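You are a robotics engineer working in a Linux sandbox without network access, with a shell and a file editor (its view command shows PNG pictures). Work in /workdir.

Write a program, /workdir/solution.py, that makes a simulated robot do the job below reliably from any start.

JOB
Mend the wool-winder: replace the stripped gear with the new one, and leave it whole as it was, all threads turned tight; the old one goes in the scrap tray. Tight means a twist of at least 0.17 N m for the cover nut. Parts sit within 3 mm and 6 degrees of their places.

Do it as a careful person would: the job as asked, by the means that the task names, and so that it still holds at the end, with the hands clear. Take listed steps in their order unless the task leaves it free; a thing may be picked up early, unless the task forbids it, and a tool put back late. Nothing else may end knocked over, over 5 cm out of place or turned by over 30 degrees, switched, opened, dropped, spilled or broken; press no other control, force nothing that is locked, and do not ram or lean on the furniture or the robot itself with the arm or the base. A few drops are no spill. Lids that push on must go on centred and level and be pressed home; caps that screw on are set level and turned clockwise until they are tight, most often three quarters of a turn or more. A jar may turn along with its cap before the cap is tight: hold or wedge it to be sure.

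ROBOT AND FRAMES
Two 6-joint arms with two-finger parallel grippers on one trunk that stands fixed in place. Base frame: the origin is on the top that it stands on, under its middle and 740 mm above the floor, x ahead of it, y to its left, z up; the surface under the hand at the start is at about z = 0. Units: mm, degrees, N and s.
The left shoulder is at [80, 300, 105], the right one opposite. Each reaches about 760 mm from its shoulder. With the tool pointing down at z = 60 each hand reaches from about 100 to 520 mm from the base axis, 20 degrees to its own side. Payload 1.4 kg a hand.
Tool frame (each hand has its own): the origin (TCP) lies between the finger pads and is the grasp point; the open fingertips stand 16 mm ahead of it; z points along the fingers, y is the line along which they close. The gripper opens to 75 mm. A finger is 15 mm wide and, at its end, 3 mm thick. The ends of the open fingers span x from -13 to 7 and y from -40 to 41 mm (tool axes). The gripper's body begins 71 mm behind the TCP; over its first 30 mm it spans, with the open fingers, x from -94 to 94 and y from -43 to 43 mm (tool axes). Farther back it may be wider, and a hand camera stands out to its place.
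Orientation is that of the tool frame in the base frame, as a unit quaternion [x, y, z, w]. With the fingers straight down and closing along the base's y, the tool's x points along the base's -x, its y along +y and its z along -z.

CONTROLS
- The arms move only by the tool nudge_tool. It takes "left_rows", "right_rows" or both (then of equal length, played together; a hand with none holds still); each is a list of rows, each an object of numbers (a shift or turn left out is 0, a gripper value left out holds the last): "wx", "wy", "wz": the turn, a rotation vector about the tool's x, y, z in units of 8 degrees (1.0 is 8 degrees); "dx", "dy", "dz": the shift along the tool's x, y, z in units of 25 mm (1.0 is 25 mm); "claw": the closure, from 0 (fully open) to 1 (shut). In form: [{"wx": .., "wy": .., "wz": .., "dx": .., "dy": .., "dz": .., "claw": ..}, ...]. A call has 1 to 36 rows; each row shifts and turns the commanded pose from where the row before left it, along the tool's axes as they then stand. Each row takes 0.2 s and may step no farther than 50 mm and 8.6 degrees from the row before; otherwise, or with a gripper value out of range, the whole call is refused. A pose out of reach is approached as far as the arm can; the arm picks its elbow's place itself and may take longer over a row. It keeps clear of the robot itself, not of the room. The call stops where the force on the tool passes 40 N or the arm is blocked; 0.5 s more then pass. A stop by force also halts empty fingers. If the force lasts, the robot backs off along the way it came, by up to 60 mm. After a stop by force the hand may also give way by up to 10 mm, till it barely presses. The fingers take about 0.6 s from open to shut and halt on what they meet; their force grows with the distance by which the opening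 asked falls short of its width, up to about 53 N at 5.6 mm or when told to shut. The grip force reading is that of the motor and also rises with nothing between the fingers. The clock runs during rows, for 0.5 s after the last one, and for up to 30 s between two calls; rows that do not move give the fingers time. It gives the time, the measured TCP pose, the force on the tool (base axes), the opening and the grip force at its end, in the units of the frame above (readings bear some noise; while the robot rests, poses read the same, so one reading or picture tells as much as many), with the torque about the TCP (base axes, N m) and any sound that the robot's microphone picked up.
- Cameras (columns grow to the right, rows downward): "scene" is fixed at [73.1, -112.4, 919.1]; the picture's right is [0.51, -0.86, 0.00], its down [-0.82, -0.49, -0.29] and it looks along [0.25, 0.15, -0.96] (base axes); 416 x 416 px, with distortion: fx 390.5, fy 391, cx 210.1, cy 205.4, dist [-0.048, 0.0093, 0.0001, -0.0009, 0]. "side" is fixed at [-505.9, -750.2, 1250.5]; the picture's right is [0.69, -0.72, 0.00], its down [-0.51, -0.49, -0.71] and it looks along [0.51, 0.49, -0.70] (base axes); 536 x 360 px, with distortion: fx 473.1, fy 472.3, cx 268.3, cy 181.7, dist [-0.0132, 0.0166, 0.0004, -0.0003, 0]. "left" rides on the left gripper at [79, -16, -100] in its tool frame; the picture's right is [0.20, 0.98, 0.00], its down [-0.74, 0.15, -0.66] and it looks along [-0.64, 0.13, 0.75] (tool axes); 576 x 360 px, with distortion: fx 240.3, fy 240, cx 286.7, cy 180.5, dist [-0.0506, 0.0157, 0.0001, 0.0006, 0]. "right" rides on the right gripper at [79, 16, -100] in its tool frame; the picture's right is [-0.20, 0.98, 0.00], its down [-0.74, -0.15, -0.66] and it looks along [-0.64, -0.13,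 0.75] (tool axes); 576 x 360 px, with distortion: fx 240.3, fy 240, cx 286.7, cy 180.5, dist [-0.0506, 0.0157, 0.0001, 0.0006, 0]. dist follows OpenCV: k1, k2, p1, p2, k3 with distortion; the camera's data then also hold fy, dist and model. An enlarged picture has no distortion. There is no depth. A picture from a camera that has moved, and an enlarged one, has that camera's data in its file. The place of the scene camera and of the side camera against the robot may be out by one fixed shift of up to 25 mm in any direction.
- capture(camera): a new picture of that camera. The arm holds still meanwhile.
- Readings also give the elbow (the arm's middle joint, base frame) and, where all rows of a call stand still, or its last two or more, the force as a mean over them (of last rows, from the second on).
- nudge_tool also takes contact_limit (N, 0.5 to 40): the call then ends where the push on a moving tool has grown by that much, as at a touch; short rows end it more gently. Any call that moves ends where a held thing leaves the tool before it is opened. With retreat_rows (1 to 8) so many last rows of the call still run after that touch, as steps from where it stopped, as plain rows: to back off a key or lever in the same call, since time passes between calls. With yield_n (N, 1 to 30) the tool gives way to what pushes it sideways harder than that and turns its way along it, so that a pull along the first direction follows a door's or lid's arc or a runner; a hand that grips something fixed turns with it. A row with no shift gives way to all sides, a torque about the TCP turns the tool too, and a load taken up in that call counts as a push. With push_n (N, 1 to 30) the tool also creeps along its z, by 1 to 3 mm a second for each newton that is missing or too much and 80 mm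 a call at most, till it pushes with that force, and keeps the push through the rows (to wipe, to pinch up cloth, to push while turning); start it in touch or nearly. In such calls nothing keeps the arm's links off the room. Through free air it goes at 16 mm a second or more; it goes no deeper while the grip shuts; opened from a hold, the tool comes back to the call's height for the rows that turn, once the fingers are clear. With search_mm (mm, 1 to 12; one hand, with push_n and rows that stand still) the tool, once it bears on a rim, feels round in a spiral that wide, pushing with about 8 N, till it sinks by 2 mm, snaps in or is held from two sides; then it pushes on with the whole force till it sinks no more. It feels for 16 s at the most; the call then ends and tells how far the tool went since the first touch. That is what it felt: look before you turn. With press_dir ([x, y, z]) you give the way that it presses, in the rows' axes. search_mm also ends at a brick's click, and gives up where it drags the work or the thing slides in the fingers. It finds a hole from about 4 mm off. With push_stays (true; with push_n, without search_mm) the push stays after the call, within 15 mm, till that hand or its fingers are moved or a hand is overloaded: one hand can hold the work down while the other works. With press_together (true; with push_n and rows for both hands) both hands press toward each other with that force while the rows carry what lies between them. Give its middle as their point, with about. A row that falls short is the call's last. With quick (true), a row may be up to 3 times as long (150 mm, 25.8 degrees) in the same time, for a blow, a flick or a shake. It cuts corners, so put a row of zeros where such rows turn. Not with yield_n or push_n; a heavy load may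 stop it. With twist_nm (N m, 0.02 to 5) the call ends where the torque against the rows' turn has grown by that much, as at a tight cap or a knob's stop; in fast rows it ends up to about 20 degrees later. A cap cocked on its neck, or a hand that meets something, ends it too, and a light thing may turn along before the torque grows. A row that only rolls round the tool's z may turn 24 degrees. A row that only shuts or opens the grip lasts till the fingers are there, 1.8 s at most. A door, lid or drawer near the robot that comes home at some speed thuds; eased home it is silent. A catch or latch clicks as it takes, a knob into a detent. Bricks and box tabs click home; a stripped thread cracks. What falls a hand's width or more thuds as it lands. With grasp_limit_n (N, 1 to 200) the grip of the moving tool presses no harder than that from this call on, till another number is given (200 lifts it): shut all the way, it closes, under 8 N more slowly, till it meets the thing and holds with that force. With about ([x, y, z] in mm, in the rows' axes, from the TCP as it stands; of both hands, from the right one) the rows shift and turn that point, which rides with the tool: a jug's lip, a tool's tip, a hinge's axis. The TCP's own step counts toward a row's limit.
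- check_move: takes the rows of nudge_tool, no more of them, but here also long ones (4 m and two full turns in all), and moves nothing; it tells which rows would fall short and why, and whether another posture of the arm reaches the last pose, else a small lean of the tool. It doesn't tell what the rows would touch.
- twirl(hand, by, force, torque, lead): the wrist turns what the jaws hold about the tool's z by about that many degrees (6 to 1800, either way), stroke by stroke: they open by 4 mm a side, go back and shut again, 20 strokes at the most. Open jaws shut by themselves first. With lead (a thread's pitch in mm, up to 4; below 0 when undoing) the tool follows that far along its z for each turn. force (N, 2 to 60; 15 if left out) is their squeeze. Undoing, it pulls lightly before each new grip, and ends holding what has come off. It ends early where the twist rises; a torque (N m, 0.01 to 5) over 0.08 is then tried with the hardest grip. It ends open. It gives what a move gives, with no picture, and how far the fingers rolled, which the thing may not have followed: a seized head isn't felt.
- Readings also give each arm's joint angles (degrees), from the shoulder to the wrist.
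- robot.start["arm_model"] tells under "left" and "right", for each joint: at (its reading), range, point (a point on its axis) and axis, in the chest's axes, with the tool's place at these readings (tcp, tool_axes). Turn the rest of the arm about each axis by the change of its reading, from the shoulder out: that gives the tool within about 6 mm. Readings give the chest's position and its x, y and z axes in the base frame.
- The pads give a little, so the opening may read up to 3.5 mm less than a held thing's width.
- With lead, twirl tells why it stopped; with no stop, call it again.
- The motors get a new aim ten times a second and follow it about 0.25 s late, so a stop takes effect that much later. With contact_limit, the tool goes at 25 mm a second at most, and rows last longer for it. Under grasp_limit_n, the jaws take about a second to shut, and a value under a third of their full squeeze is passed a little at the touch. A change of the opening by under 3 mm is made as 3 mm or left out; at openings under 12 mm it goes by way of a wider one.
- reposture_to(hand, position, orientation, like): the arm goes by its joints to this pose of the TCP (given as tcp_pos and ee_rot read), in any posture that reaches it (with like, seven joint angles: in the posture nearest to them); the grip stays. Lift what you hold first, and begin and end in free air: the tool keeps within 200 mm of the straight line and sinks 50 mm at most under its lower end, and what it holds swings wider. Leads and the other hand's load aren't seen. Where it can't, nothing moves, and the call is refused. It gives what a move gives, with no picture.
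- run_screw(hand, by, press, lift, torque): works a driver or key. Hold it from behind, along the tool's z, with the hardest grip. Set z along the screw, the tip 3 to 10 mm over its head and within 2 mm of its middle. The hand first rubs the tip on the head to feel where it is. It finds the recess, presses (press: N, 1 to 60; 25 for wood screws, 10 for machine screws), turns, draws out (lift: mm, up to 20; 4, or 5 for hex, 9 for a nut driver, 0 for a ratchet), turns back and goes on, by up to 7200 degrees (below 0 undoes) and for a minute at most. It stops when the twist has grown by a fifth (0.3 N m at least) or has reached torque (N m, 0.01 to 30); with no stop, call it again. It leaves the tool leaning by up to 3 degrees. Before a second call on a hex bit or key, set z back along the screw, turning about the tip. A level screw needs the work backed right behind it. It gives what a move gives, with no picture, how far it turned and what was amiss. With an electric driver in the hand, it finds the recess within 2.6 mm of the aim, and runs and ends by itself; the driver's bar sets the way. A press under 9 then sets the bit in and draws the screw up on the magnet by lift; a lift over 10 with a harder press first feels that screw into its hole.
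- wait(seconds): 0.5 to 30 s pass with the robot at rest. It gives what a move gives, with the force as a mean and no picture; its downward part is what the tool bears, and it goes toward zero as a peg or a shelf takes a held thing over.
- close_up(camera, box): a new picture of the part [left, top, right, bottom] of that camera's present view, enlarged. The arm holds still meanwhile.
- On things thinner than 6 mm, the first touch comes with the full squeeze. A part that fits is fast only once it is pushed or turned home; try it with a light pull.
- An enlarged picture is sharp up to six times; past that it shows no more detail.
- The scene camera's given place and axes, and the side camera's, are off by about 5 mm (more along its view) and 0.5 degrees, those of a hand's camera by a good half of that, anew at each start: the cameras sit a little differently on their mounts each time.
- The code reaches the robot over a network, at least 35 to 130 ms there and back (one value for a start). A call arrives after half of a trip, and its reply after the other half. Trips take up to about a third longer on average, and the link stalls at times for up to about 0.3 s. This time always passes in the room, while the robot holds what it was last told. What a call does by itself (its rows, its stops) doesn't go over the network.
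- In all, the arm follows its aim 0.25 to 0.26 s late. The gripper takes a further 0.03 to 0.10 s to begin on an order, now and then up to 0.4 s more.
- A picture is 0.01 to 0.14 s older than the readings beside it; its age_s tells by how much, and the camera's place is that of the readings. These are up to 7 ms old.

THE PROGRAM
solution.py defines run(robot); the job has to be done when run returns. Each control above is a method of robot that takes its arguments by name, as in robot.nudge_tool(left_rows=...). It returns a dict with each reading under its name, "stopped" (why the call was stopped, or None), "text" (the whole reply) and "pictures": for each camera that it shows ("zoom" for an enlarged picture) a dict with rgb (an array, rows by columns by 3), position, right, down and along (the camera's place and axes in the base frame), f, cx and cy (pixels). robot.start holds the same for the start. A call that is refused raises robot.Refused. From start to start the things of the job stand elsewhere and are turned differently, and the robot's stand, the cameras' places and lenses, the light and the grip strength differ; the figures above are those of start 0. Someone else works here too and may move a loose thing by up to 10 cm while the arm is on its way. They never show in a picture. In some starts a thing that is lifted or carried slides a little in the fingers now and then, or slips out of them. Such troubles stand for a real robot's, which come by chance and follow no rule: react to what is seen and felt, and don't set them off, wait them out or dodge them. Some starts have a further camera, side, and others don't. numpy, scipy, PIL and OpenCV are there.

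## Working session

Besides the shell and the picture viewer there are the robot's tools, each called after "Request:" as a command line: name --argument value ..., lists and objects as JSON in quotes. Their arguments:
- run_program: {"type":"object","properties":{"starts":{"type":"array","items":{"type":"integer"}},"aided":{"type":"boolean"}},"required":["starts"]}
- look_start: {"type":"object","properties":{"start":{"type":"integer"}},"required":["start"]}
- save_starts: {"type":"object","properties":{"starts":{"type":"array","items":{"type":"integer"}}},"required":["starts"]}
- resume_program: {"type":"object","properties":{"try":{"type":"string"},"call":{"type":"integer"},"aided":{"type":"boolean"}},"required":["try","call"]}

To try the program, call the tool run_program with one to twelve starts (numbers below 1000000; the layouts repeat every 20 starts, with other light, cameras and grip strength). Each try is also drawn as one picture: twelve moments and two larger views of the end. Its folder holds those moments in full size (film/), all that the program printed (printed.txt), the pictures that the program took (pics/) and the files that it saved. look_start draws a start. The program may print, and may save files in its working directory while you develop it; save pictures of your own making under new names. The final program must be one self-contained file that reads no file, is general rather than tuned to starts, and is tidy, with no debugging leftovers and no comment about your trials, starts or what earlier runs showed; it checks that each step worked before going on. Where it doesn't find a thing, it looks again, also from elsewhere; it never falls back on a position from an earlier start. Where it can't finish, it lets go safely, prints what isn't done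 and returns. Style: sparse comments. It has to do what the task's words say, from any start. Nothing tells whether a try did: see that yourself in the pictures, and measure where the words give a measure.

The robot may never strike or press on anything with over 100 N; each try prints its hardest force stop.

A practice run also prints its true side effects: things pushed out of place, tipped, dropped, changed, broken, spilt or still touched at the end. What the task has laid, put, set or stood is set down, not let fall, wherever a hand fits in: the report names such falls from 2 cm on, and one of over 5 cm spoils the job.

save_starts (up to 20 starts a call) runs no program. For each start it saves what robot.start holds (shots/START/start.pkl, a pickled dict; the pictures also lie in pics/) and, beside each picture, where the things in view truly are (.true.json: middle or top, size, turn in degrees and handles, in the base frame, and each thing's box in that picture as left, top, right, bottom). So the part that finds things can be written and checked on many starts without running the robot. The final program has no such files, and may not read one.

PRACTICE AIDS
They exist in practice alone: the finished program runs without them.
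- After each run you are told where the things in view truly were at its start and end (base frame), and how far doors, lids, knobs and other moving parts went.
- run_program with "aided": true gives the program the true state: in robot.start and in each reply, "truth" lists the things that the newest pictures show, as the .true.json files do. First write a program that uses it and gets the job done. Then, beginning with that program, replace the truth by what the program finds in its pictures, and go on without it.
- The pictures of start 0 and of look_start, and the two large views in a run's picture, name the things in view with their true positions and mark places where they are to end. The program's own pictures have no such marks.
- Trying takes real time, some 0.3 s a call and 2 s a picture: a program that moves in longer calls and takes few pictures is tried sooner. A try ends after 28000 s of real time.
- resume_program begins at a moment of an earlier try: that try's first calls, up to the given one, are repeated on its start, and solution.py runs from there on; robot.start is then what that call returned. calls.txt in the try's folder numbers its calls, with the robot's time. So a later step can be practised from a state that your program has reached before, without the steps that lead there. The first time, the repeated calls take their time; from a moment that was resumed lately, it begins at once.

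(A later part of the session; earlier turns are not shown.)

```bash
cd /workdir; cat src/h_handling.py
```

```text
# ---------------------------------------------------------------- handling

class Handling(Bench):
    """Ways, grasps and free places, and taking up and setting down."""

    def __init__(self, robot):
        super().__init__(robot)
        self.headroom, self.blocked = 0, []

    def way(self, arm, start, goal):
        """Poses of a way that goes up as little as clears everything, across and down."""
        points, other = self.obstacles(arm), arm.other.skin()
        apart = self.clearance(other, [start, goal], arm.width, most=32) - 4
        least = max(T[2, 3] + max(0, 24 + self.headroom - arm.lowest(T, arm.held)) for T in (start, goal))
        if not arm.held and norm((goal - start)[:2, 3]) > 60:
            least = max(least, 110)
        for height, aside in product(np.arange(least, 260, 8), (0, 90)):
            ends = []
            for T in (start, goal):
                over = arm.leaned(raised(T, height - T[2, 3]))
                if aside and norm((T - arm.other.pose())[:3, 3]) < 250:
                    ends.append([raised(T, 20), arm.leaned(frame((0, aside * np.sign(arm.foot[1]), 20)) @ over)])
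                else:
                    ends.append([T, over])
            first, last = ends[0][1], ends[1][1]
            across, legs = arm.line(first, last, 12), [arm.line(A, B, 12) for A, B in ends]
            if (min(arm.off_shoulder(T, arm.width) for T in across) > 0
                    and self.clearance(points, across, arm.width, arm.held, 40) > 7 + self.headroom / 2
                    and self.clearance(other, sum(legs, across), arm.width, most=32) > apart
                    and all(self.clearance(other if A is start or A is goal else points, leg, arm.width, arm.held) > 4
                            for (A, _), leg in zip(ends, legs))):
                if arm.held and not aside and not self.headroom:
                    low = self.sagging(arm, [first] + arm.line(first, last, 20), points, start, goal)
                    return arm.through([start, low[0]]) + low[1:] + arm.through([low[-1], goal])
                return arm.through([start, *ends[0], *ends[1][::-1], goal])
        raise Setback('there is no free way')

    def sagging(self, arm, poses, points, start, goal):
        """The poses of a carry, each as low as is clear, with gentle slopes between them."""
        needs = []
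        for T in poses:
            while (arm.lowest(T, arm.held) > 30 and arm.off_shoulder(raised(T, -6), arm.width) > 8
                   and self.clearance(points, [raised(T, -6)], arm.width, arm.held) > 16):
                T = raised(T, -6)
            needs.append(T[2, 3])
        needs[0], needs[-1] = max(needs[0], start[2, 3]), max(needs[-1], goal[2, 3])
        spots = np.array([T[:2, 3] for T in poses])
        heights = (needs - 0.7 * np.maximum(norm(spots[:, None] - spots, axis=2) - 20, 0)).max(1)
        return [raised(T, z - T[2, 3]) for T, z in zip(poses, heights)]

    def travel(self, arm, goal):
        start = arm.pose()
        near = norm((goal - start)[:2, 3]) < 15 and norm(turn_of(inv(start) @ goal)) < 10
        poses = arm.line(start, goal) if near else self.way(arm, start, goal)
        if not arm.follow([arm.leaned(T) for T in poses[:-1]] + [goal]) or norm((arm.pose() - goal)[:3, 3]) > 12:
            self.headroom = 20
            raise Setback('the hand was stopped on its way')

    def rest(self, arm, inward=False):
        side, (x, y, yaw) = np.sign(arm.foot[1]), (270, 150, -35) if inward else (210, 490, 50)
        self.travel(arm, downward((x, side * y, 150 + 10 * inward), side * yaw))

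    def make_way_for(self, arm):
        if abs(arm.other.pose()[1, 3]) < 470 or arm.other.pose()[2, 3] < 140:
            self.rest(arm.other)

    def viewpoints(self, arm, point, back, z, rolls):
        points = self.obstacles(arm, other_hand=False)
        poses = [downward(put(flat(point[0], point[1], z, yaw), (-back, 0, 0)), yaw)
                 for yaw in arm.azimuth(point) + np.array(rolls)]
        return [T for T in map(arm.leaned, poses) if norm(T[:2, 3] - arm.foot) > 110 and arm.slack(T, arm.width) > 2
                and self.clearance(points, [T], arm.width, arm.held) > 6]

    @staticmethod
    def reaches(arm, T):
        return 100 < norm(T[:2, 3] - arm.foot) < 465

    @staticmethod
    def opening(width):
        return min(75, width + (14 if width < 20 else 20))

    def ease(self, arm, T, width, points):
        """How well the open hand gets to a pose and back from it: 1 with room to spare, below 0 not at all."""
        room = self.clearance(points, [backed(T, mm) for mm in (0, 12, 25)], self.opening(width))
        slack = min(arm.slack(raised(T, mm), self.opening(width)) for mm in (0, 20))
        return min(1, (room - 1.5) / 8, (slack - 2) / 6)

    def easiest(self, arm, part, options):
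        """Of the options, each with the tool's poses that it calls for, those that serve, the best first."""
        points, found = self.obstacles(arm, [part]), []
        for option, poses in options:
            ease = min(self.ease(arm, T, part.width, points) for T in poses)
            roll = max(abs(wrap(tool_yaw(T) - arm.azimuth(T[:3, 3]))) for T in poses)
            if ease > 0:
                found.append((ease - roll / 1000, option))
        if not found:
            part.lost = part.holder is not arm
            raise Setback(f'the hand has no room at the {part.name}')
        return [option for _, option in sorted(found, key=lambda item: -item[0])]

    def grasps(self, arm, part, places):
        """The grasps, in the part's frame, that serve at all these poses of it."""
        return self.easiest(arm, part, [(grasp, [T @ grasp for T in places]) for grasp in map(part.grasp, part.yaws)])

    def free_places(self, part, near, more, users):
        """Poses where the part stands clear of all else and in the users' reach, the handiest first.

        They lie on the board or, for the parts that show up on wood, on the table just beyond its left end.
        """
        def cells(points):
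            index = np.clip(np.round(points[..., 1::-1] / 4 + (37, 130)), 0, (74, 225)).astype(int)
            return index[..., 0], index[..., 1]

        back, surface, empty = inv(self.board), np.zeros((75, 226), np.uint8), np.ones((75, 226), np.uint8)
        surface[4:-4, 39:-4] = 1
        surface[4:-4, 1:35] = part in (self.wheel, self.cover, *self.nuts)
        for other, T in [(other, self.pose_of(other)) for other in self.parts if other is not part] + list(more):
            empty[cells(put(back @ T, other.skin))] = 0
        inside, free = (4 * cv2.distanceTransform(area, cv2.DIST_L2, 5) for area in (surface, empty))
        spots = np.array([(x, y, -BOARD_TOP * (x < -370)) for x in range(-504, 361, 12) for y in range(-132, 133, 12)])
        radii = np.array([norm(put(self.board, spots)[:, :2] - user.foot, axis=1) for user in users])
        in_reach = ((radii > 170) & (radii < 458)).all(0)
        spots, stretch = spots[in_reach], np.maximum(radii.max(0)[in_reach] - 420, 0)
        rim, found = part.skin[part.skin[:, 2] < 3][::3], []
        wanted = {self.cone: 65, self.cover: 25}.get(part, 40)
        for swing in range(-90, 91, 15) if part.long else [0]:
            yaw = yaw_of(back @ self.pose_of(part)) + swing
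            under = cells(spots[:, None] + rim @ turn((0, 0, yaw)).T)
            room, edge = free[under].min(1), inside[under].min(1)
            cost = norm(put(self.board, spots)[:, :2] - near, axis=1) + 6 * np.maximum(wanted - room, 0)
            cost += 4 * (np.maximum(25 - edge, 0) + stretch) - spots[:, 2] * (40 if part.long else 10) + abs(swing) / 3
            found += [(cost[k], self.board @ flat(*spots[k], yaw)) for k in np.flatnonzero((room > 14) & (edge > 5))]
        return [T for _, T in sorted(found, key=lambda item: item[0])]

    def roomy_place(self, part, near, users, kept):
        """The handiest free place at which each user's hand has room, or None."""
        points = [np.vstack([self.obstacles(arm, [part], False)] + [put(T, other.skin) for other, T in kept])
                  for arm in users]
        may_turn = part.period < 360 or (part.lost and not part.long)

        def handiest(arm, around, T):
            grasp, width = (inv(part.T), arm.gripped) if part.holder is arm else (part.grasp(90), part.width)
            turns = [arm.azimuth(T[:3, 3]) + roll - tool_yaw(T @ grasp) for roll in (0, 70, -70)]
            options = [T @ flat(0, 0, 0, yaw) for yaw in turns] if may_turn else [T]
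            return max(((self.ease(arm, P @ grasp, width, around), P) for P in options), key=lambda item: item[0])

        best, best_ease = None, 0
        for rank, T in enumerate(self.free_places(part, near, kept, users)):
            found = [handiest(arm, around, T) for arm, around in zip(users, points)]
            if min(ease for ease, _ in found) > best_ease:
                best, best_ease = found[0][1], min(ease for ease, _ in found)
            if best_ease > max(0, 0.999 - rank / 100):
                break
        return best

    def parking(self, arm, shared=False):
        """A place for what the arm holds that leaves room for the cover and for passing the gears between the arms."""
        part, kept = arm.held, list(self.blocked)
        if tilt_of(part.T) < 160:
            return self.righting(arm)
        if not shared and part not in (self.old, self.new) and self.new.holder != 'winder':
            place = self.roomy_place(self.new, (250, -40), self.arms, kept)
            kept += [(self.wheel, place)] * (place is not None)
        if self.cover.holder == self.old.holder == 'winder':
            place = self.roomy_place(self.cover, self.belief.winder()[:2, 3], [self.left], kept)
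            kept += [(self.cover, place)] * (place is not None)
        for count in range(len(kept), -1, -1):
            place = self.roomy_place(part, self.pose_of(part)[:2, 3], [arm] + [arm.other] * shared, kept[:count])
            if place is not None:
                return place
        raise Setback(f'there is no room for the {part.name}')

    def righting(self, arm):
        """A place for a part held askew: such that it tips upright if the hand can lean so far, else lying handier."""
        part, points, options = arm.held, self.obstacles(arm), []
        steepest, lying = 30 if part in (self.cone, *self.nuts) else 64, 148 if part is self.wheel else 92
        for pitch in range(-54, 55, 3):
            T = frame(R=turn((0, pitch, 0))) @ downward((0, 0, 0), 0)
            body, tilt = put(T @ part.T, part.skin), tilt_of(T @ part.T)
            T = frame(-np.r_[body.mean(0)[:2], body[:, 2].min()]) @ T
            if arm.lowest(T) > 2.5:
                options.append((tilt if tilt < steepest else 90 + abs(tilt - lying), T))
        near = arm.foot + 290 * unit(arm.pose()[:2, 3] - arm.foot)
        places = self.free_places(part, near, self.blocked, [arm])[:150:8]
        for (cost, T), place, roll in product(sorted(options, key=lambda item: item[0]), places, (0, 60, -60, 95, -95)):
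            tool = flat(*place[:3, 3], arm.azimuth(place[:3, 3]) + roll) @ T
            outward = (tool @ part.T)[:2, 2] @ unit(place[:2, 3] - arm.foot)
            if ((cost < 90 or outward < 0.2) and self.clearance(points, [tool], arm.width, part) > 14
                    and self.ease(arm, tool, arm.gripped, points) > 0.6):
                say('   righting', cost, roll, brief(tool), 'part tilt %.0f' % tilt_of(tool @ part.T))
                return tool @ part.T
        raise Setback(f'there is no room for the {part.name}')

    def locate(self, arm, part):
        arm.jaws(75)
        for T in self.viewpoints(arm, part.T[:3, 3], 40, 130, (0, 60, -60, 105, -105))[:2]:
            self.travel(arm, T)
            view = arm.look()[0]
            if self.spot(arm, part, view, 16) or self.spot(arm, part, view, 130):
                return self.look_round(arm, view)
        part.lost = True
        raise Setback(f'the {part.name} is not to be seen')

    def approach(self, arm, part, grasp, width):
        """Bring the open fingers round a part, by sight."""
        arm.jaws(self.opening(width))
        for _ in range(2):
            thought = self.pose_of(part)
            self.travel(arm, arm.leaned(backed(thought @ grasp, part.standoff(grasp))))
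            if part.lost:
                self.sight(arm, part, (3, 3, 3, 4, 4, 5))
            elif not (self.sight_winder(arm) if part.holder == 'winder' else self.sight(arm, part)):
                raise Setback(f'the {part.name} is not where it was')
            if norm((self.pose_of(part) - thought)[:3, 3]) < 6:
                break
        T = self.pose_of(part) @ grasp
        self.travel(arm, arm.leaned(backed(T, part.standoff(grasp) - 5)))
        for _ in range(3):
            arm.go(T, 4, contact_limit=8)
            if (arm.pose() - T)[2, 3] < 3:
                break
        else:
            part.lost = True
            raise Setback(f'the hand does not get down to the {part.name}')
        if not arm.stopped:
            arm.settle(T)
        say('   at grasp', untwist(inv(T) @ arm.pose()), arm.force)

    @staticmethod
    def grip(arm, part, width, force):
        arm.jaws(0, force)
        arm.gripped = arm.width
        if abs(arm.width - width) > 3.5:
            say('   width', arm.width)
            part.lost = True
            raise Setback(f'the fingers have missed the {part.name}')

    def seize(self, arm, part, grasp, width=None):
        self.approach(arm, part, grasp, width or part.width)
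        self.grip(arm, part, width or part.width, 40)
        self.assign(part, arm)
        part.T[1, 3] -= put(part.T, grasp[:3, 3])[1]

    def sight_held(self, arm):
        return self.sight(arm, arm.held, (1.2, 1.2, 1.2, 1, 1, 4)) or self.sight(arm, arm.held, (5, 5, 5, 8, 8, 8))

    def check_grip(self, arm):
        if not self.sight_held(arm):
            self.headroom = 20
            raise Setback(f'the {arm.held.name} has shifted in the fingers')

    @staticmethod
    def lift(arm, mm):
        """Raise the hand gently; if something holds it back, it returns."""
        start = arm.pose()
        if any(arm.go(arm.leaned(raised(start, mm)), 2, contact_limit=8) for _ in range(3)):
            return True
        arm.go(start, 2)
        return False

    def pick_up(self, arm, part, place=None):
        """Take a loose part; if it lies too far off, the other arm fetches it first."""
        if not self.reaches(arm, part.T):
            if not self.reaches(arm.other, part.T):
                part.lost = True
                raise Setback(f'the {part.name} is out of reach')
            self.pick_up(arm.other, part)
            self.set_down(arm.other, self.parking(arm.other, True))
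        self.make_way_for(arm)
        self.locate(arm, part)
        if not self.reaches(arm, part.T) and self.reaches(arm.other, part.T):
            raise Setback(f'the {part.name} lies too far off')
        self.seize(arm, part, self.grasps(arm, part, [part.T] + [place] * (place is not None))[0])
        arm.go(raised(arm.pose(), 16))
        self.check_grip(arm)

    def let_go(self, arm, holder):
        part, grasp = arm.held, inv(arm.held.T)
        self.assign(part, holder)
        part.lost, self.blocked = True, []
        arm.jaws(self.opening(arm.gripped))
        arm.go(arm.leaned(backed(arm.pose(), part.standoff(grasp))))

    def set_down(self, arm, place):
        part = arm.held
        self.blocked.append((part, place))
        self.travel(arm, raised(place @ inv(part.T), 18 + self.headroom))
        unsure = not self.sight_held(arm)
        T = place @ inv(part.T)
        self.travel(arm, raised(T, 11 + self.headroom))
        if not -11 < arm.lower(T, 14) < 9 + 15 * unsure:
            raise Setback(f'the {part.name} does not come to stand at its place')
        self.let_go(arm, None)
        if not self.sight(arm, part) or tilt_of(part.T) > 8:
            raise Setback(f'the {part.name} does not stand upright yet')
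        part.lost = False
        tell(self, part.name, cam=arm.name)

    def offer(self, arm, seat):
        """Bring the held part square over its peg, by sight; gives the tool's pose for its seat."""
        part = arm.held
        for height in [HUB_TOP + 12] + [part.peg + 2.5] * 4:
            over = raised(seat, height - seat[2, 3])
            goal = arm.leaned(self.belief.winder() @ over @ inv(part.T))
            self.travel(arm, goal)
            arm.settle(goal, 0.3)
            if not self.sight_winder(arm):
                raise Setback('the winder is not to be seen')
            self.check_grip(arm)
            miss = untwist(inv(self.belief.winder() @ over) @ self.pose_of(part))
            say('   offer', height, miss)
            if height < HUB_TOP + 12 and norm(miss[:2]) + np.radians(abs(miss[5])) * part.half[0] / 2 < 0.7:
                break
        return self.belief.winder() @ seat @ inv(part.T)

    def slip_on(self, arm, seat):
        """Lower the held part onto its peg, a loose one all the way; gives the tool's pose for its seat."""
        part = arm.held
        loose, peg = part in (self.new, self.cover), part.peg - seat[2, 3]
        for _ in range(3):
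            T = self.offer(arm, seat)
            if arm.lower(T, 2) < (4 if loose else peg - 1.5) or loose and arm.feel_down(T, 4):
                return T
            if not self.lift(arm, max(3, peg + 4 - (arm.pose() - T)[2, 3])):
                break
        raise Setback(f'the {part.name} does not go onto its peg')
```

```bash
cd /workdir; ls runs | sed 's/_start.*//' | uniq -c | tr '\n' ' '; for d in runs/0[12]*_start*; do [ -f $d/dev.txt ] && awk -v d=$d '/=====/{mode=$2} /turned/{c=$6} /lifted/{printf "%s/%.1f ", c, $2}' $d/dev.txt; done | tr ' ' '\n' | sort | awk -F/ '{print $1, ($2>3?"stuck":"free")}' | uniq -c | tr '\n' ';'
```

```text
      1 002       1 003       1 004       1 005       1 006       3 007       3 008       3 009       1 010       1 011       1 012      12 013      12 014      12 015       1 016       1 017      12 018      12 019      12 020       1 021       1 022       1 023       1 024      12 025       6 026       1 027      12 028       1 029      12 030       1 031       1 032       1 033       1 034       1 035       1 036      12 037       1  free;      1 6.60 free;      3 6.61 free;      3 6.64 free;     28 6.65 free;     13 6.66 free;      1 6.68 free;      2 6.69 free;      2 6.70 free;      5 6.71 free;      5 6.72 free;      1 6.73 free;      8 6.74 free;      3 6.75 free;      3 6.76 free;      1 6.79 free;      3 6.80 free;      5 6.81 free;      1 6.82 free;      1 6.85 free;      2 6.87 free;      1 6.88 free;      7 6.90 free;      4 6.91 free;      2 6.94 free;      1 7.19 free;      1 7.20 free;      1 7.31 free;      3 7.32 free;      6 7.36 free;      6 7.37 free;
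```

```bash
cd /workdir; for d in runs/037_start*; do awk '/=====/{mode=$2; n=0} mode=="screw_on" && /lower/{l=$0} mode=="screw_on" && /turned/ && n++==0 {print l}' $d/dev.txt | cut -c1-100; done; cat src/f_hand.py
```

```text
   lower [-0.08  0.1   7.19] [ 0.04 -0.17 -0.04] [ 0.4 -0.5  0.1] True
   lower [ 0.53 -0.55  6.51] [-0.25  0.07 -0.34] [-0.2 -0.5  0.6] True
   lower [-0.58 -1.45  7.18] [ 0.08  0.38 -0.11] [1.4 0.  1.2] True
   lower [0.61 0.12 6.58] [-0.01  0.14  0.1 ] [-1.1  0.7 -1.2] True
   lower [-0.11 -0.66  5.99] [-0.29  0.32 -0.05] [2.2 1.7 0.9] True
   lower [-0.4  -1.9   6.37] [ 0.1   0.3  -0.37] [-0.5  0.9 -0.8] True
   lower [-0.   -0.44  7.11] [ 0.27  0.13 -0.45] [-2.5  0.4  1.1] True
   lower [-1.26 -1.54  6.69] [-0.63 -0.05 -0.18] [-0.5  0.8 -0.3] True
   lower [-0.69 -0.87  6.49] [-0.3  -0.    0.06] [-0.4 -1.  -2.3] True
   lower [0.14 0.13 6.42] [ 0.25  0.17 -0.63] [1.3 0.1 1.4] True
   lower [-0.28  0.41  5.87] [-0.07  0.08  0.12] [-0.5 -0.4  0.1] True
   lower [-0.63 -0.29  6.06] [-0.04  0.31 -0.21] [1.6 1.1 0.9] True
   lower [ 0.08 -0.39  6.84] [ 0.37  0.11 -0.06] [ 0.1 -0.8  1. ] True
   lower [ 0.65 -0.63  6.84] [-0.6   0.49  0.06] [ 2.1 -1.2  0.5] True
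   lower [-0.36 -0.01  7.61] [0.23 0.1  0.09] [-0.4 -0.5  1. ] True
   lower [0.36 0.68 6.54] [-0.35 -0.25  0.01] [ 0.1  2.8 -2.5] True
   lower [-0.24 -0.19  6.89] [-0.14 -0.06 -0.13] [0.4 0.  1.5] True
   lower [0.35 0.14 6.41] [-0.12 -0.01  0.04] [-0.9 -0.1 -0.7] True
   lower [ 0.09 -0.87  7.39] [-0.19  0.09  0.08] [-1.1  0.7 -1.1] True
   lower [-0.29 -0.81  6.96] [-0.21  0.23 -0.26] [-1.6  0.  -1.5] True
   lower [ 0.06 -0.55  6.17] [-0.09 -0.14  0.1 ] [ 1.5 -0.6 -0.6] True
   lower [0.52 0.01 6.24] [-0.22 -0.74 -0.53] [0.6 0.4 2.7] True
   lower [-0.73  0.86  6.87] [0.54 0.05 0.18] [ 0.1 -0.4  1.2] True
   lower [-0.17 -0.07  6.48] [0.23 0.12 0.21] [-1.6  0.5 -1.7] True
class Setback(Exception):
    """A step didn't work as planned."""


class Arm:
    """Takes and gives poses as the tool truly stands, so far as the belief knows it."""

    def __init__(self, robot, belief, name):
        self.robot, self.belief, self.name, self.slot = robot, belief, name, 18 * (name == 'right')
        self.chain = Chain(robot.start['arm_model'][name], np.array(robot.start['chest position']))
        self.foot = self.chain.points[0, :2]
        self.other, self.held, self.gripped, self.strain, self.heard = None, None, 0.0, None, ''
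        self.note(robot.start)
        self.lens = View(robot.start['pictures'][name])
        self.mount = self.camera_seat = inv(self.read) @ self.lens.T

    def note(self, reply):
        mine = {key[len(self.name) + 1:]: value for key, value in reply.items() if key.startswith(self.name + '_')}
        self.read = frame(mine['tcp_pos'], Rotation.from_quat(mine['ee_rot']).as_matrix())
        self.q, self.width = np.array(mine['joint angles'])[JOINTS], mine['grip_width']
        self.force, self.torque = np.array(mine.get('mean force', mine['force'])), np.array(mine['wrist_torque'])
        self.stopped = reply['stopped']
        self.heard += reply.get('heard') or ''
        if f'{self.name} hand' in (self.stopped or ''):
            self.strain = None

    def emptied(self):
        return self.held is not None and self.width < self.gripped - 4.5

    def pose(self):
        return self.belief.tool(self, self.read, self.q)

    def camera(self):
        return self.pose() @ self.belief.seat(self)

    def skin(self):
        return put(self.pose(), hand_skin(round(self.width)))

    def lowest(self, T, load=None):
        """The least height of the hand at a pose, and of a part that it holds."""
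        points = [solid.points for solid in hand_solids(round(self.width))]
        return put(T, np.vstack(points + ([put(load.T, load.skin)] if load else [])))[:, 2].min()

    def azimuth(self, p):
        return float(np.degrees(np.arctan2(p[1] - self.foot[1], p[0] - self.foot[0])))

    def off_shoulder(self, T, width):
        """How far the hand and its camera keep from the arm's own shoulder at a pose."""
        shoulder = put(inv(T) @ flat(*self.foot, 118, self.azimuth(put(T, (-44, 0, -150)))), (12, 0, 0))
        body = np.maximum(np.abs(shoulder - (-27, 0, -80)) - (17, width / 2, 6), 0)
        return min(norm(body) - 84, norm(shoulder - self.mount[:3, 3]) - 75)

    def slack(self, T, width):
        """How far, at a pose, the joints keep from their limits and the hand from the shoulder."""
        q, offsets = self.chain.solve(T), self.belief.x[self.slot:self.slot + 6]
        return -1.0 if q is None else min(self.chain.slack(q - offsets), self.off_shoulder(T, width))

    def leaned(self, T):
        """The pose, leaning outward as far as it has to for the wrist to get there."""
        outward = turn((0, 0, self.azimuth(T[:3, 3])))[:, 1]
        for lean in range(0, 60, 3):
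            leaning = frame(T[:3, 3], turn(-lean * outward) @ T[:3, :3])
            q = self.chain.solve(leaning)
            if q is not None and q[3] - self.belief.x[self.slot + 3] < self.chain.limits[3, 1] - 3:
                return leaning
        return T

    def line(self, A, B, mm=30.0, degrees=8.0):
        """Poses from A to B, swinging round the arm's foot and rolling the way that the wrist can."""
        def numbers(T):
            tilt = unit(np.cross((0, 0, -1), T[:3, 2])) * (180 - tilt_of(T))
            yaw = tool_yaw(frame(R=turn(-tilt)) @ T)
            azimuth = self.azimuth(T[:3, 3])
            return np.r_[azimuth, norm(T[:2, 3] - self.foot), T[2, 3], tilt[:2], azimuth + wrap(yaw - azimuth)]

        def pose(azimuth, radius, z, tilt_x, tilt_y, yaw):
            return frame(put(flat(*self.foot, z, azimuth), (radius, 0, 0)),
                         turn((tilt_x, tilt_y, 0)) @ downward((0, 0, 0), yaw)[:3, :3])

        a, b = numbers(A), numbers(B)
        count = int(max(norm((B - A)[:3, 3]) / mm, norm((b - a)[3:]) / degrees)) + 2
        steps = np.r_[0.5, np.ones(count - 2), 0.5]
        return [pose(*v) for v in a + np.outer(np.cumsum(steps) / steps.sum(), b - a)]

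    def through(self, corners):
        return [T for A, B in zip(corners, corners[1:]) if norm(untwist(inv(A) @ B)) > 0.1 for T in self.line(A, B)]

    def reading_for(self, T, q):
        read = T
        for _ in range(2):
            q = self.chain.solve(read, q)
            if q is None:
                raise Setback('a pose is out of reach')
            read = read @ inv(self.belief.tool(self, read, q)) @ T
        return read, q

    def bearing(self, T, force, at=(0, 0, 0)):
        """Where to aim the soft joints so that the tool, held at T, bears with this force at a point of its own."""
        q = self.chain.solve(T, self.q)
        reached, axes, points = self.chain.forward(q)
        torques = np.cross(axes, put(T, at) - points) @ force / 1000
        return self.chain.forward(q + np.degrees(torques / STIFFNESS))[0] @ inv(reached) @ T

    def nudge(self, rows, **options):
        for first in range(0, len(rows), 36):
            reply = self.robot.nudge_tool(**{self.name + '_rows': rows[first:first + 36]}, **options)
            self.note(reply)
            self.other.note(reply)
            if self.emptied():
                raise Setback(f'the {self.held.name} has slipped out')
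            if self.stopped:
                return False
        return True

    def rows(self, poses, aim=None, split=True):
        """Rows through the poses, from where the tool is or else from where it was last aimed."""
        last, q = (self.read, self.q) if aim is None else self.reading_for(aim, self.q)
        rows = []
        for T in poses:
            read, q = self.reading_for(T, q)
            read = self.chain.eased(read, q)
            step = untwist(inv(last) @ read) / (25, 25, 25, 8, 8, 8)
            count = int(split * max(norm(step[:3]) / 1.95, norm(step[3:]) / 1.07)) + 1
            rows += [dict(zip(('dx', 'dy', 'dz', 'wx', 'wy', 'wz'), map(float, step / count)))] * count
            last = read
        return rows

    def follow(self, poses, aim=None, **options):
        return self.nudge(self.rows(poses, aim), **options)

    def go(self, T, mm=30.0, aim=None, **options):
        return self.follow(self.line(self.pose() if aim is None else aim, T, mm), aim, **options)

    def bear(self, T, force, at=(0, 0, 0)):
        """Pull up, or with a force below 0 push down, keeping the pose T."""
        goal, aim = self.bearing(T, np.array([0.0, 0, force]), at), self.strain and self.strain[1]
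        self.strain = T, goal
        self.go(goal, 1.5, aim)
        say('   bear', self.name, force, (self.pose() - T)[:3, 3], turn_of(self.pose() @ inv(T)), self.force, self.width)

    def relax(self):
        if self.strain:
            (T, aim), self.strain = self.strain, None
            self.go(T, 1.5, aim)

    def draw_off(self):
        """Leave what the fingertips bear on; if they have caught in it, they are rolled and tipped free."""
        self.relax()
        for roll, lean in ((15, 0), (0, 12), (-20, 0), (0, 12), (20, 0)):
            start = self.pose()
            for _ in range(3):
                self.go(frame(self.pose()[:3, 3] + (0, 0, 8), start[:3, :3]) @ flat(0, 0, 2), 2)
                say('   draw off', roll, lean, (self.pose() - start)[:3, 3], self.force)
                if (self.pose() - start)[2, 3] > 7:
                    return self.go(backed(self.pose(), 15), 4)
            tip = backed(self.pose(), -16)
            rock = turn(lean * unit(np.cross(tip[:3, 2], (0, 0, -1))) + roll * np.sign(tip[2, 1]) * tip[:3, 2])
            self.go(backed(frame(tip[:3, 3] + (0, 0, 7), rock @ tip[:3, :3]), 14), 2)
        raise Setback('the fingertips have caught in the winder')

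    def lower(self, T, beyond):
        """Go down toward a pose, or that far beyond it, till something is met; gives the height over it."""
        height = np.inf
        for _ in range(4):
            met = not self.go(raised(T, -beyond), 1.2, contact_limit=5)
            height, before = (self.pose() - T)[2, 3], height
            say('   lower', (self.pose() - T)[:3, 3], turn_of(self.pose() @ inv(T)), self.force, met)
            if not met or height < 1 or before - height < 1:
                break
        return height

    def feel_down(self, T, within):
        """Bearing on a rim over a pose, feel for the hole; False if the tool doesn't get that near its height."""
        for _ in range(3):
            self.nudge([{'dz': 0.0}] * 2, push_n=5, search_mm=5)
            if self.lower(raised(self.pose(), (T - self.pose())[2, 3]), 2) < within:
                return True
        return False

    def settle(self, T, within=0.4, tries=4):
        for _ in range(tries):
            miss = untwist(inv(T) @ self.pose())
            if norm(miss[:2]) < within and abs(miss[2]) < 1.5 and norm(miss[3:]) < 0.6:
                break
            self.follow([T])

    def jaws(self, width, force=200):
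        self.nudge([{'claw': float(np.clip(1 - width / 75, 0, 1))}], grasp_limit_n=force)

    def look(self, spots=(), whole=True):
        """Pictures of the hand's camera: the whole view and an enlarged one of each (point, size) in it."""
        views = [View(self.robot.capture(camera=self.name)['pictures'][self.name])] if whole else []
        back, size = inv(self.camera()), self.lens.size
        for point, mm in spots:
            P = put(back, point)
            uv = self.lens.project(P)
            if P[2] > 30 and self.lens.inside(uv, -20):
                half = size * np.clip(mm * self.lens.f / P[2] / size[1], 1 / 6, 0.7) / 2
                uv = np.clip(uv, half, size - half)
                box = [int(v) for v in np.r_[uv - half, uv + half]]
                views.append(View(self.robot.close_up(camera=self.name, box=box)['pictures']['zoom']))
        if views:
            self.read = views[-1].T @ inv(self.mount)
        return views

    def find_fingertips(self):
        """The camera's true seat, from the open fingertips in its view."""
        tool = self.pose()
        views = self.look([(put(tool, (0, side * self.width / 2, 6)), 50) for side in (-1, 1)])
        fit = Fit(views, fingertips(self.width), inv(self.camera_seat), [3, 3, 3, 0.3, 0.3, 0.3], (), (0, 0, 10))
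        say('tips', '%.2f %.2f' % (fit.match_of(fit.solid == 0), fit.match_of(fit.solid == 1)), inv(fit.T)[:3, 3])
        found = min(fit.match_of(fit.solid == side) for side in (0, 1)) > 0.65
        if found:
            self.camera_seat = inv(fit.T)
        return found
```

```bash
cd /workdir; cat exp/quiet.py; cat exp/harness.py; cat /tmp/sub.py /tmp/dry.sh; cat src/c_model.py | head -30; grep -n "THREAD\|PITCH" src/*.py exp/mock.py | cut -c1-170
```

```text
def run(robot):
    job = Job(Logged(robot))
    job.work(job.plan())
tell = lambda *a, **k: None

# ================= development harness (not part of the final program)
import pickle, time, sys, os, types
np.set_printoptions(precision=2, suppress=True, linewidth=200)
OUT = open('dev.txt', 'a') if not globals().get('OFFLINE') else sys.stdout
def say(*a, skip=False):
    if not skip: print(*a, file=OUT); OUT.flush()
class Logged:
    def __init__(s, robot, n=0):
        s.r, s.n, s.log, s.truth, s.start, s.Refused, s.t = robot, n, [], {}, robot.start, robot.Refused, 0
        s.keep('start', {}, robot.start, 0)
    def keep(s, name, kw, rep, dt):
        for t in rep.get('truth') or []: s.truth[t['name']] = t
        r = dict(rep); s.t = r.get('time_s', s.t)
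        r['pictures'] = {c: {k: v for k, v in p.items() if k != 'rgb'} for c, p in (rep.get('pictures') or {}).items()}
        with open('log.pkl', 'ab') as f: pickle.dump(dict(n=s.n, name=name, kw=kw, rep=r, dt=dt), f)
        s.last = rep
    def __getattr__(s, name):
        def call(**kw):
            t = time.time(); rep = getattr(s.r, name)(**kw); s.n += 1
            s.keep(name, kw, rep, time.time() - t)
            if name == 'nudge_tool' and 'out of reach' in rep['text']: say('      [%d] %s' % (s.n, rep['text'][rep['text'].find('out of reach') + 47:][:200].split(chr(10))[0]))
            if rep.get('stopped') or rep.get('heard'): say('      [%d] %s heard=%s' % (s.n, (rep.get('stopped') or '')[:110], rep.get('heard')))
            return rep
        return call
def _register():
    m = types.ModuleType('sol_dev'); sys.modules['sol_dev'] = m
    for k, v in list(globals().items()):
        if isinstance(v, type) and v.__module__ in (__name__, 'sol_dev', 'builtins') and k[0].isupper() and v.__name__ == k:
            v.__module__ = 'sol_dev'; setattr(m, k, v)
def checkpoint(job, tag=''):
    _register()
    class P(pickle.Pickler):
        def persistent_id(s, o): return 'robot' if isinstance(o, Logged) else None
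    with open('ck_%04d.pkl' % job.robot.n, 'wb') as f: P(f).dump(job)
    say('== checkpoint', job.robot.n, tag, 't=%.0f' % job.robot.t)
def restore(run, n, robot):
    _register()
    class U(pickle.Unpickler):
        def persistent_load(s, p): return robot
    return U(open('/workdir/runs/%s/ck_%04d.pkl' % (run, n), 'rb')).load()
def tell(job, *names, cam='left'):
    r = job.robot.capture(camera=cam)
    for t in r.get('truth') or []:
        if any(n in t['name'] for n in names): say('      truth', t['name'], t.get('centre'), t['yaw'], t.get('tilt'), t.get('foot_top_z'))
def brief(T): return '(%.1f %.1f %.1f yaw %.1f tilt %.1f)' % (*T[:3, 3], yaw_of(T @ downward((0, 0, 0), 0)) if T[2, 2] < 0 else yaw_of(T), min(tilt_of(T), 180 - tilt_of(T)))
def record(arm, aim):
    with open('stiff.pkl', 'ab') as f: pickle.dump((arm.name, arm.reading_for(aim, arm.q)[1], arm.q, arm.force, arm.torque), f)
def resumed(robot, run, n):
    job = restore(run, n, Logged(robot, n))
    start = pickle.load(open('/workdir/shots/%d/start.pkl' % (int(run.split('start')[1].split('_')[0]) % 20), 'rb'))
    fresh = Job(types.SimpleNamespace(start=start))
    for a, b in [(job, fresh), *zip(job.arms, fresh.arms), *zip(job.parts, fresh.parts)]:
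        for k, v in vars(b).items():
            if not hasattr(a, k): setattr(a, k, v)
    return job
def keep_sheets(job, part, point, sheets):
    if globals().get('OFFLINE'): return
    checkpoint(job, 'sheets %s %s' % (part.name, point))
    with open('sheets.pkl', 'ab') as f:
        pickle.dump(dict(n=job.robot.n, index=job.parts.index(part), point=point, cameras=[inv(s.back) for s in sheets]), f)
def keep_fit(job, arm, part, fit):
    if globals().get('OFFLINE'): return
    with open('fits.pkl', 'ab') as f:
        pickle.dump(dict(n=job.robot.n, name=part.name, holder=getattr(part.holder, 'name', part.holder), T=fit.T, guess=inv(arm.camera()) @ job.pose_of(part), views=len(fit.probes), camera=arm.camera(),
             tools=[(a.pose(), a.width) for a in job.arms], poses=[job.pose_of(p) for p in job.parts], index=job.parts.index(part), match=fit.match,
             dots=[(p.view.project(put(fit.T, p.rows[:, :3])), p.weigh(fit.T, 0.3)[1]) for p in fit.probes]), f)

def sub(path, a, b, count=1):
    path = path if path.startswith('/') else '/workdir/' + path
    s = open(path).read()
    assert a in s, (path, a)
    open(path, 'w').write(s.replace(a, b, count))
cd /workdir; export OMP_NUM_THREADS=1; python3 exp/mock.py $1 > /tmp/m1.txt 2>&1 & python3 exp/mock.py $2 > /tmp/m2.txt 2>&1; wait; cat /tmp/m1.txt /tmp/m2.txt | cut -c1-200
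# ---------------------------------------------------------------- the things
# The winder's frame has x along the base toward the yarn guide and z up from the table.
# A part's own frame has its origin under its axis, at its foot.

BOARD_TOP, COVER_FOOT, NUT_FOOT, HUB_TOP, STUD_TOP, PIN_TOP = 6.0, 39.4, 44.4, 56.4, 54.5, 37.5
STUD_X, DRIVE_X, IDLER_X, SPINDLE_X, HANDLE_X = (-106.1, 76.0), -52.1, -7.15, 22.85, 1.0
PITCH, THREAD, TIGHT = 1.0, 6.7, 0.17

BASE = [Block((-129.8, -42.4, 6), (129.8, 42.4, 19.65), 'blue', shiny=True),
        Lathe([(1.8, 20), (1.8, 82)], None, (122, 30.5)),
        Hull([(x, 30 + 8.2 * np.cos(a), 89 + 8.2 * np.sin(a)) for x in (120, 124) for a in np.arange(12) * np.pi / 6]),
        Lathe([(28.3, 20), (28.3, 30)], None, (DRIVE_X, 0)), Lathe([(13.2, 20), (13.2, 30)], None, (SPINDLE_X, 0)),
        Lathe([(3, 20), (3, PIN_TOP - 1), (2, PIN_TOP)], 'metal', (IDLER_X, 0), False)]
BASE += [Lathe(profile, look, (x, 0), False) for x in (DRIVE_X, SPINDLE_X) for profile, look in (
    ([(9, 30), (9, 37.5)], None), ([(6.95, 38), (6.95, HUB_TOP - 1), (6, HUB_TOP)], 'dark'))]
BASE += [Lathe(profile, look, (x, 0), False) for x in STUD_X for profile, look in (
    ([(8, 20), (8, 38)], None), ([(8, 39.5), (8, 39.6)], 'metal'),
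    ([(2.85, 39.6), (2.85, STUD_TOP - 1), (2, STUD_TOP)], 'metal'))]
COVER = [Block((-106.95, -19.9, 0), (106.95, 19.9, 5), 'metal', shiny=True),
         Block((-3.7, -15.8, 5), (5.7, 15.8, 19), 'black', 1.0)]
NUT = [prism(10, [(10.3, 0), (12.5, 2.6), (12.5, 15), (10.4, 18)], 'black')]
WHEEL = [Lathe([(26, 0), (27, 1), (27, 12), (25, 14)], 'red'),
         Lathe([(5.2, 14), (5.2, 36), (4, 37.6)], 'wood', (-18, 0), False)]
CONE = [Lathe([(25, 0), (25, 4.2), (17.1, 4.2), (13.75, 71.5), (11, 76)], 'cream')]
OLD_GEAR, NEW_GEAR = ([Teeth(24, 16.1, 19.2, 10, look),
                       Lathe([(8, 10), (8, 17.2), (7.2, 18), (3.3, 18), (3.3, 17)], look, inner=True)]
                      for look in ('yellow', 'white'))
TRAY = [Block((-50, -42.5, 0), (50, 42.5, 4), 'orange')]
TRAY += [Block((x, -42.5, 4), (x + 3, 42.5, 22), 'orange') for x in (-50, 47)]
TRAY += [Block((-50, y, 4), (50, y + 3, 22), 'orange') for y in (-42.5, 39.5)]
src/c_model.py:7:PITCH, THREAD, TIGHT = 1.0, 6.7, 0.17
src/i_job.py:212:        rise = np.clip(nut.T[2, 3] - NUT_FOOT, 0, THREAD) if rise is None else rise
src/i_job.py:220:            poses, width = [self.nut_grasp(nut, yaw, rise) for rise in (0, THREAD)], nut.width + 8
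src/i_job.py:253:        poses = [stud @ flat(0, 0, PITCH * angle / 360, angle) @ inv(stud) @ T
src/i_job.py:257:        nut.T = nut.T @ flat(0, 0, PITCH * turned / 360, turned)
src/i_job.py:279:        nut.T = nut.seat @ flat(0, 0, np.clip(nut.T[2, 3] - NUT_FOOT, 0, THREAD), yaw_of(nut.T))
src/i_job.py:287:            if (stiff or nut.T[2, 3] > NUT_FOOT + THREAD - 0.1) and turned > tried + 200:
src/i_job.py:294:            nut.T[2, 3] = min(nut.T[2, 3], NUT_FOOT + THREAD)
src/i_job.py:325:        self.assign(nut, 'winder', self.belief.winder() @ raised(seat, THREAD))
exp/mock.py:51:            robot.quiet = True; arm.go(raised(T, THREAD * (arm.held in job.nuts and T[2, 3] > 50)), 5); robot.quiet = False; return 0
```

```bash
cd /workdir; cat src/h_seeking.py
```

```text
# ---------------------------------------------------------------- seeking and recovering

class Seeking(Handling):
    """Finding things anew, and putting right what has gone wrong."""

    def __init__(self, robot):
        super().__init__(robot)
        self.scene_shift, self.failed = None, []

    def scene(self, inward=False):
        """The scene camera's view with the arms swung out, or in, and that camera's pose."""
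        for arm in self.arms:
            self.rest(arm, inward)
        view = View(self.robot.capture(camera='scene')['pictures']['scene'])
        return view, view.T if self.scene_shift is None else self.scene_shift @ view.T

    def survey(self, marks, z, yaws, step, scene=None):
        """Where the scene camera shows the marks. If it hardly does, the arms may be in the way."""
        T, score = search(*(scene or self.scene()), marks, z, self.board[:2, 3], (190, 400), yaws, step)
        say('   survey %.2f' % score, brief(T))
        if score < 0.12:
            second, merit = search(*self.scene(True), marks, z, self.board[:2, 3], (190, 400), yaws, step)
            return second if merit > score else T
        return T

    def find_winder(self):
        arm = self.left
        for afresh in (False, True):
            if afresh:
                yaws = yaw_of(self.belief.winder()) + np.arange(-60, 61, 10)
                self.belief.set_winder(self.survey(MARKS['base'], 0, yaws, 12))
            self.make_way_for(arm)
            for T in self.viewpoints(arm, self.belief.winder()[:3, 3], 40, 155, (0, 45, -45))[:2]:
                self.travel(arm, T)
                if self.sight_winder(arm, afresh):
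                    return
        raise Setback('the winder is not to be seen')

    def seen_on_peg(self, part):
        arm, last, seat = self.left, self.pose_of(part), self.belief.winder() @ part.seat
        if norm((last - seat)[:2, 3]) < 40:
            guess = flat(*seat[:3, 3] + (0, 0, 2), yaw_of(seat if part.long else last))
            self.assign(part, 'winder', guess)
            arm.jaws(75)
            for T in self.viewpoints(arm, seat[:3, 3], 10, seat[2, 3] + part.height + 40, (0, 60, -60, 100, -100))[:2]:
                self.travel(arm, T)
                if self.sight_winder(arm) and self.sight(arm, part, (1.5, 1.5, 4, 2, 2, 4)) and self.on_peg(part):
                    return True
        self.assign(part, None, last)
        return False

    def twin_at(self, part, point):
        """Whether another part of the same shape is known to be there."""
        return any(norm((self.middle_of(other) - point)[:2]) < 20 for other in self.parts
                   if other is not part and not other.lost and other.holds == part.holds)

    def candidates(self, part, scene):
        """Points where the scene camera shows something like the part, the likeliest first."""
        sheet, found = self.sheet(*scene, part, self.board[:3, 3]), []
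        turns = attitudes([0], 20, range(0, 180, 10)) if part.long else attitudes((0, 95), 20)
        for x, y in product(range(-480, 481, 80), range(-170, 151, 80)):
            middle = put(self.board, (x, y, 25))
            score, _, spot = match_shape([sheet], part.chunks, turns, middle, (40, 40, 24), 4, BOARD_TOP, 45)[0]
            if not self.twin_at(part, spot) and min(norm(spot[:2] - arm.foot) for arm in self.arms) > 65:
                found.append((score - max(0, norm(spot[:2] - part.T[:2, 3]) - 150) / 700, spot))
        say('   candidates', [('%.2f' % s, p) for s, p in sorted(found, key=lambda item: -item[0])[:4]])
        return [spot for _, spot in sorted(found, key=lambda item: -item[0])[:4]]

    def examine(self, part, point):
        """How well the part's shape shows near a point, seen from three sides, its pose there and the arm used."""
        arm = min(self.arms, key=lambda arm: max(norm(point[:2] - arm.foot), 420))
        self.make_way_for(arm)
        arm.jaws(75)
        sheets = []
        for T in (self.viewpoints(arm, point, 55, 135, (0, 85, -85, 45, -45, 110, -110))
                  + self.viewpoints(arm, point, 120, 135, (40, -40, 0)))[:3]:
            self.travel(arm, T)
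            views = arm.look([] if part.long else [(point, 80 + np.hypot(2 * part.half[1], part.height))], part.long)
            sheets += [self.sheet(view, arm.camera(), part, point) for view in views]
        keep_sheets(self, part, point, sheets)
        if len(sheets) < 2:
            return 0, part.T, arm
        return *self.likeliest(part, self.shapes(part, point, sheets), sheets), arm

    def shapes(self, part, point, sheets):
        """The poses near a point at which the part's shape is best met, and the upright one, with their scores."""
        ground, step = BOARD_TOP * self.on_board(point), part.half[1] / 6
        yaws = yaw_of(part.T) + np.arange(-80, 91, 10) if part.long else [yaw_of(part.T)]
        top = 180 if part in (self.cone, self.old, self.new) else 30 if part.long else 90
        turns, found = attitudes(range(0, top + 1, 30), 30, yaws), []
        middle = np.r_[point[:2], ground + 36]
        rough = match_shape(sheets, part.chunks, turns, middle, (36, 36, 36), step, ground, 60)
        upright = next(item for item in rough if tilt_of(item[1]) < 1)
        for (score, T, spot), steps in zip([upright] + rough, [(0,)] + [(12, 8, 5, 3)] * 4):
            for degrees in steps:
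                turns = [T[:3, :3] @ turn(degrees * np.array(v))
                         for v in product((0, -1, 1), (0, -1, 1), (0, -0.5, 0.5) if part.long else [0])]
                score, T, spot = match_shape(sheets, part.chunks, turns, spot, (9, 9, 9), step / 2, ground, 60)[0]
            found.append((score, T))
        say('   shapes', [('%.2f' % s, brief(T), '%.0f' % tilt_of(T)) for s, T in found])
        return sorted(found, key=lambda item: -item[0])

    def variants(self, part, T):
        """The poses that have much the same outline as T. A wheel that lies upside down is propped by its handle."""
        if part is not self.wheel:
            return [T @ flat(0, 0, 0, yaw) for yaw in part.phases]
        return [P @ flat(0, 0, 0, np.degrees(np.arctan2(-P[2, 1], -P[2, 0])) + yaw)
                for P in (T, T @ part.reversal) if tilt_of(P) < 170
                for yaw in range(0, 360, 20 if tilt_of(P) < 115 else 360)]

    def likeliest(self, part, shapes, sheets):
        """The score and pose that the edges bear out best. A pose at which the part wasn't got counts for less."""
        def alike(A, B):
            return np.abs(put(A - B, [(0, 0, 0), (0, 0, 25)] + [(100, 0, 0)] * int(part.long))).max() < 4

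        def trust_in(T, sheet):
            return Fit([sheet.view], part.model, sheet.back @ T, (2, 2, 2, 3, 3, 4), sheet.screens,
                       (0, 0, part.height / 2), (4, 1.8, 0.8)).trust

        found = []
        for rank, (score, shape) in enumerate(shapes):
            if score > shapes[0][0] - 0.3 and not any(alike(shape, other) for _, other in shapes[:rank]):
                for T in self.variants(part, shape):
                    doubt = 0.05 * (tilt_of(T) > 90) + 0.08 * sum(alike(T, pose) for pose, _ in self.failed)
                    found.append((score, T, np.concatenate([trust_in(T, sheet) for sheet in sheets]), doubt))
        most = max(len(trust) for _, _, trust, _ in found) + 1
        say('   edges', sorted([('%.2f' % (s + (t - 0.3).sum() / most - d), '%.2f' % s, '%.0f' % tilt_of(T), len(t)) for s, T, t, d in found])[::-1][:8])
        return max(found, key=lambda item: item[0] + (item[2] - 0.3).sum() / most - item[3])[:2]

    def find(self, part):
        last, tried = part.T, []
        for inward in (False, True):
            for point in self.candidates(part, self.scene(inward)) + [self.middle_of(part)]:
                if all(norm((point - other)[:2]) > 25 for other in tried):
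                    tried.append(point)
                    score, T, arm = self.examine(part, point)
                    part.T = T @ part.reversal if part in self.nuts and T[:3, 2] @ last[:3, 2] < 0 else T
                    if (score > 0.55 and not self.twin_at(part, self.middle_of(part))
                            and (self.sight(arm, part, (3, 3, 3, 4, 4, 5)) or score > 0.9)):
                        return
                    part.T = last
        raise Setback(f'the {part.name} is nowhere to be seen')

    def tell_ends(self, arm, part):
        """A nut has much the same shape both ways up, but only its lower end has a hole."""
        T = inv(arm.camera()) @ self.pose_of(part)
        facing = unit(inv(T)[:3, 3] - (0, 0, part.height / 2))[2]
        if part in self.nuts and abs(facing) > 0.4:
            view = arm.look([(self.middle_of(part), 40)])[-1]
            centre, rim = (np.median(view.sample(view.project(put(T, ring(radius, part.height * (facing > 0))))[None]))
                           for radius in (1.2, 6.5))
            say('   ends', facing, centre, rim)
            if (centre < 0.7 * rim) == (facing > 0):
                part.T = part.T @ part.reversal

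    def any_grasp(self, part):
        """An arm, a grasp and its width for a part that lies anyhow, as near along its axis as can be; or None."""
        ground = BOARD_TOP * self.on_board(part.T[:3, 3])
        options = [(abs(pitch), part.grasp(yaw, pitch, height), width)
                   for (height, width), yaw, pitch in product(part.holds, part.yaws, range(-135, 136, 5))]
        if part in self.nuts:
            options += [(150, flat(0, 0, part.height / 2, yaw) @ frame(R=turn((side, 0, 0))) @ downward((0, 0, 10), 0),
                         part.height) for yaw, side in product(part.yaws, (-90, 90))]

        def awkwardness(T):
            failures = sum(norm(untwist(inv(T) @ tool)) < 13 for _, tool in self.failed)
            return 0.3 * (180 - tilt_of(T)) + 20 * abs(T[2, 1]) + 25 * failures

        options = [(cost + awkwardness(part.T @ grasp), grasp, width)
                   for cost, grasp, width in options if tilt_of(part.T @ grasp) > 126]
        points, found = [self.obstacles(arm, [part], False) for arm in self.arms], []
        for cost, grasp, width in sorted(options, key=lambda item: item[0]):
            if found and cost > min(item[0] for item in found):
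                break
            T = part.T @ grasp
            hand = put(T, np.vstack([solid.points for solid in hand_solids(round(self.opening(width)))]))
            if hand[:, 2].min() > ground + 1 and self.clearance(part.skin, [grasp], width + 6) > 0.3:
                for arm, around in zip(self.arms, points):
                    ease = self.ease(arm, T, width, around) if norm(T[:2, 3] - arm.foot) > 100 else 0
                    if ease > 0:
                        found.append((cost + 10 * (1 - ease) + 2 * (arm is self.right), arm, grasp, width))
        return min(found, key=lambda item: item[0])[1:] if found else None

    def fetch(self, part):
        """Take up a part as it lies and stand it at a free place. If it lies far off, the leaflet is farther still."""
        self.leeway = np.clip(put(inv(self.board) @ part.T, part.skin)[:, 1].max() + 15 - LEAFLET[0, 1], 0, 60)
        found = self.any_grasp(part)
        if found is None and tilt_of(part.T) < 8:
            return
        if found is None:
            raise Setback(f'the hands have no room at the {part.name}')
        arm, grasp, width = found
        say('   fetch', arm.name, 'pitch %.0f' % (180 - tilt_of(grasp)), brief(part.T @ grasp), width)
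        self.make_way_for(arm)
        self.failed.append((part.T, part.T @ grasp))
        self.seize(arm, part, grasp, width)
        if not self.lift(arm, 20):
            self.let_go(arm, None)
            raise Setback(f'the {part.name} is caught')
        self.failed = []
        if self.sight_held(arm):
            self.tell_ends(arm, part)
        self.set_down(arm, self.parking(arm))
        self.tell_ends(arm, part)
        part.lost = tilt_of(part.T) > 90
        if part.lost:
            raise Setback(f'the {part.name} stands upside down')
        if part is self.cone:
            part.T = flat(*part.T[:3, 3], yaw_of(self.belief.winder()))

    def retrieve(self, part):
        """Find a lost part and, unless it is on its peg or scrapped, fetch it."""
        if not self.seen_on_peg(part):
            self.find(part)
            tell(self, part.name)
            if self.on_peg(part):
                self.assign(part, 'winder')
            elif not (part is self.old and self.in_tray(part)):
                self.fetch(part)
        part.lost = False

    def free_hands(self):
        for arm in self.arms:
            part = arm.held
            if arm.strain and not part:
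                arm.draw_off()
            if arm.emptied():
                T = self.pose_of(part)
                self.assign(part, None, flat(*T[:2, 3], BOARD_TOP, yaw_of(T)))
                part.lost, self.blocked = True, []
            arm.relax()
            if arm.held and self.on_peg(part):
                self.let_go(arm, 'winder')
                continue
            if not arm.held and arm.width > 5:
                arm.jaws(min(75, arm.width + 10))
            rise = np.clip(150 - arm.pose()[2, 3], 0, 10 if arm.held else 25)
            arm.go(arm.leaned(raised(arm.pose(), rise)), 3, contact_limit=10)
        for arm in self.arms:
            if arm.held:
                self.make_way_for(arm)
                self.set_down(arm, self.parking(arm))

    def recover(self):
        self.free_hands()
        if self.scene_shift is not None:
            self.find_winder()
        for part in self.parts:
            if part.lost:
                self.retrieve(part)
```

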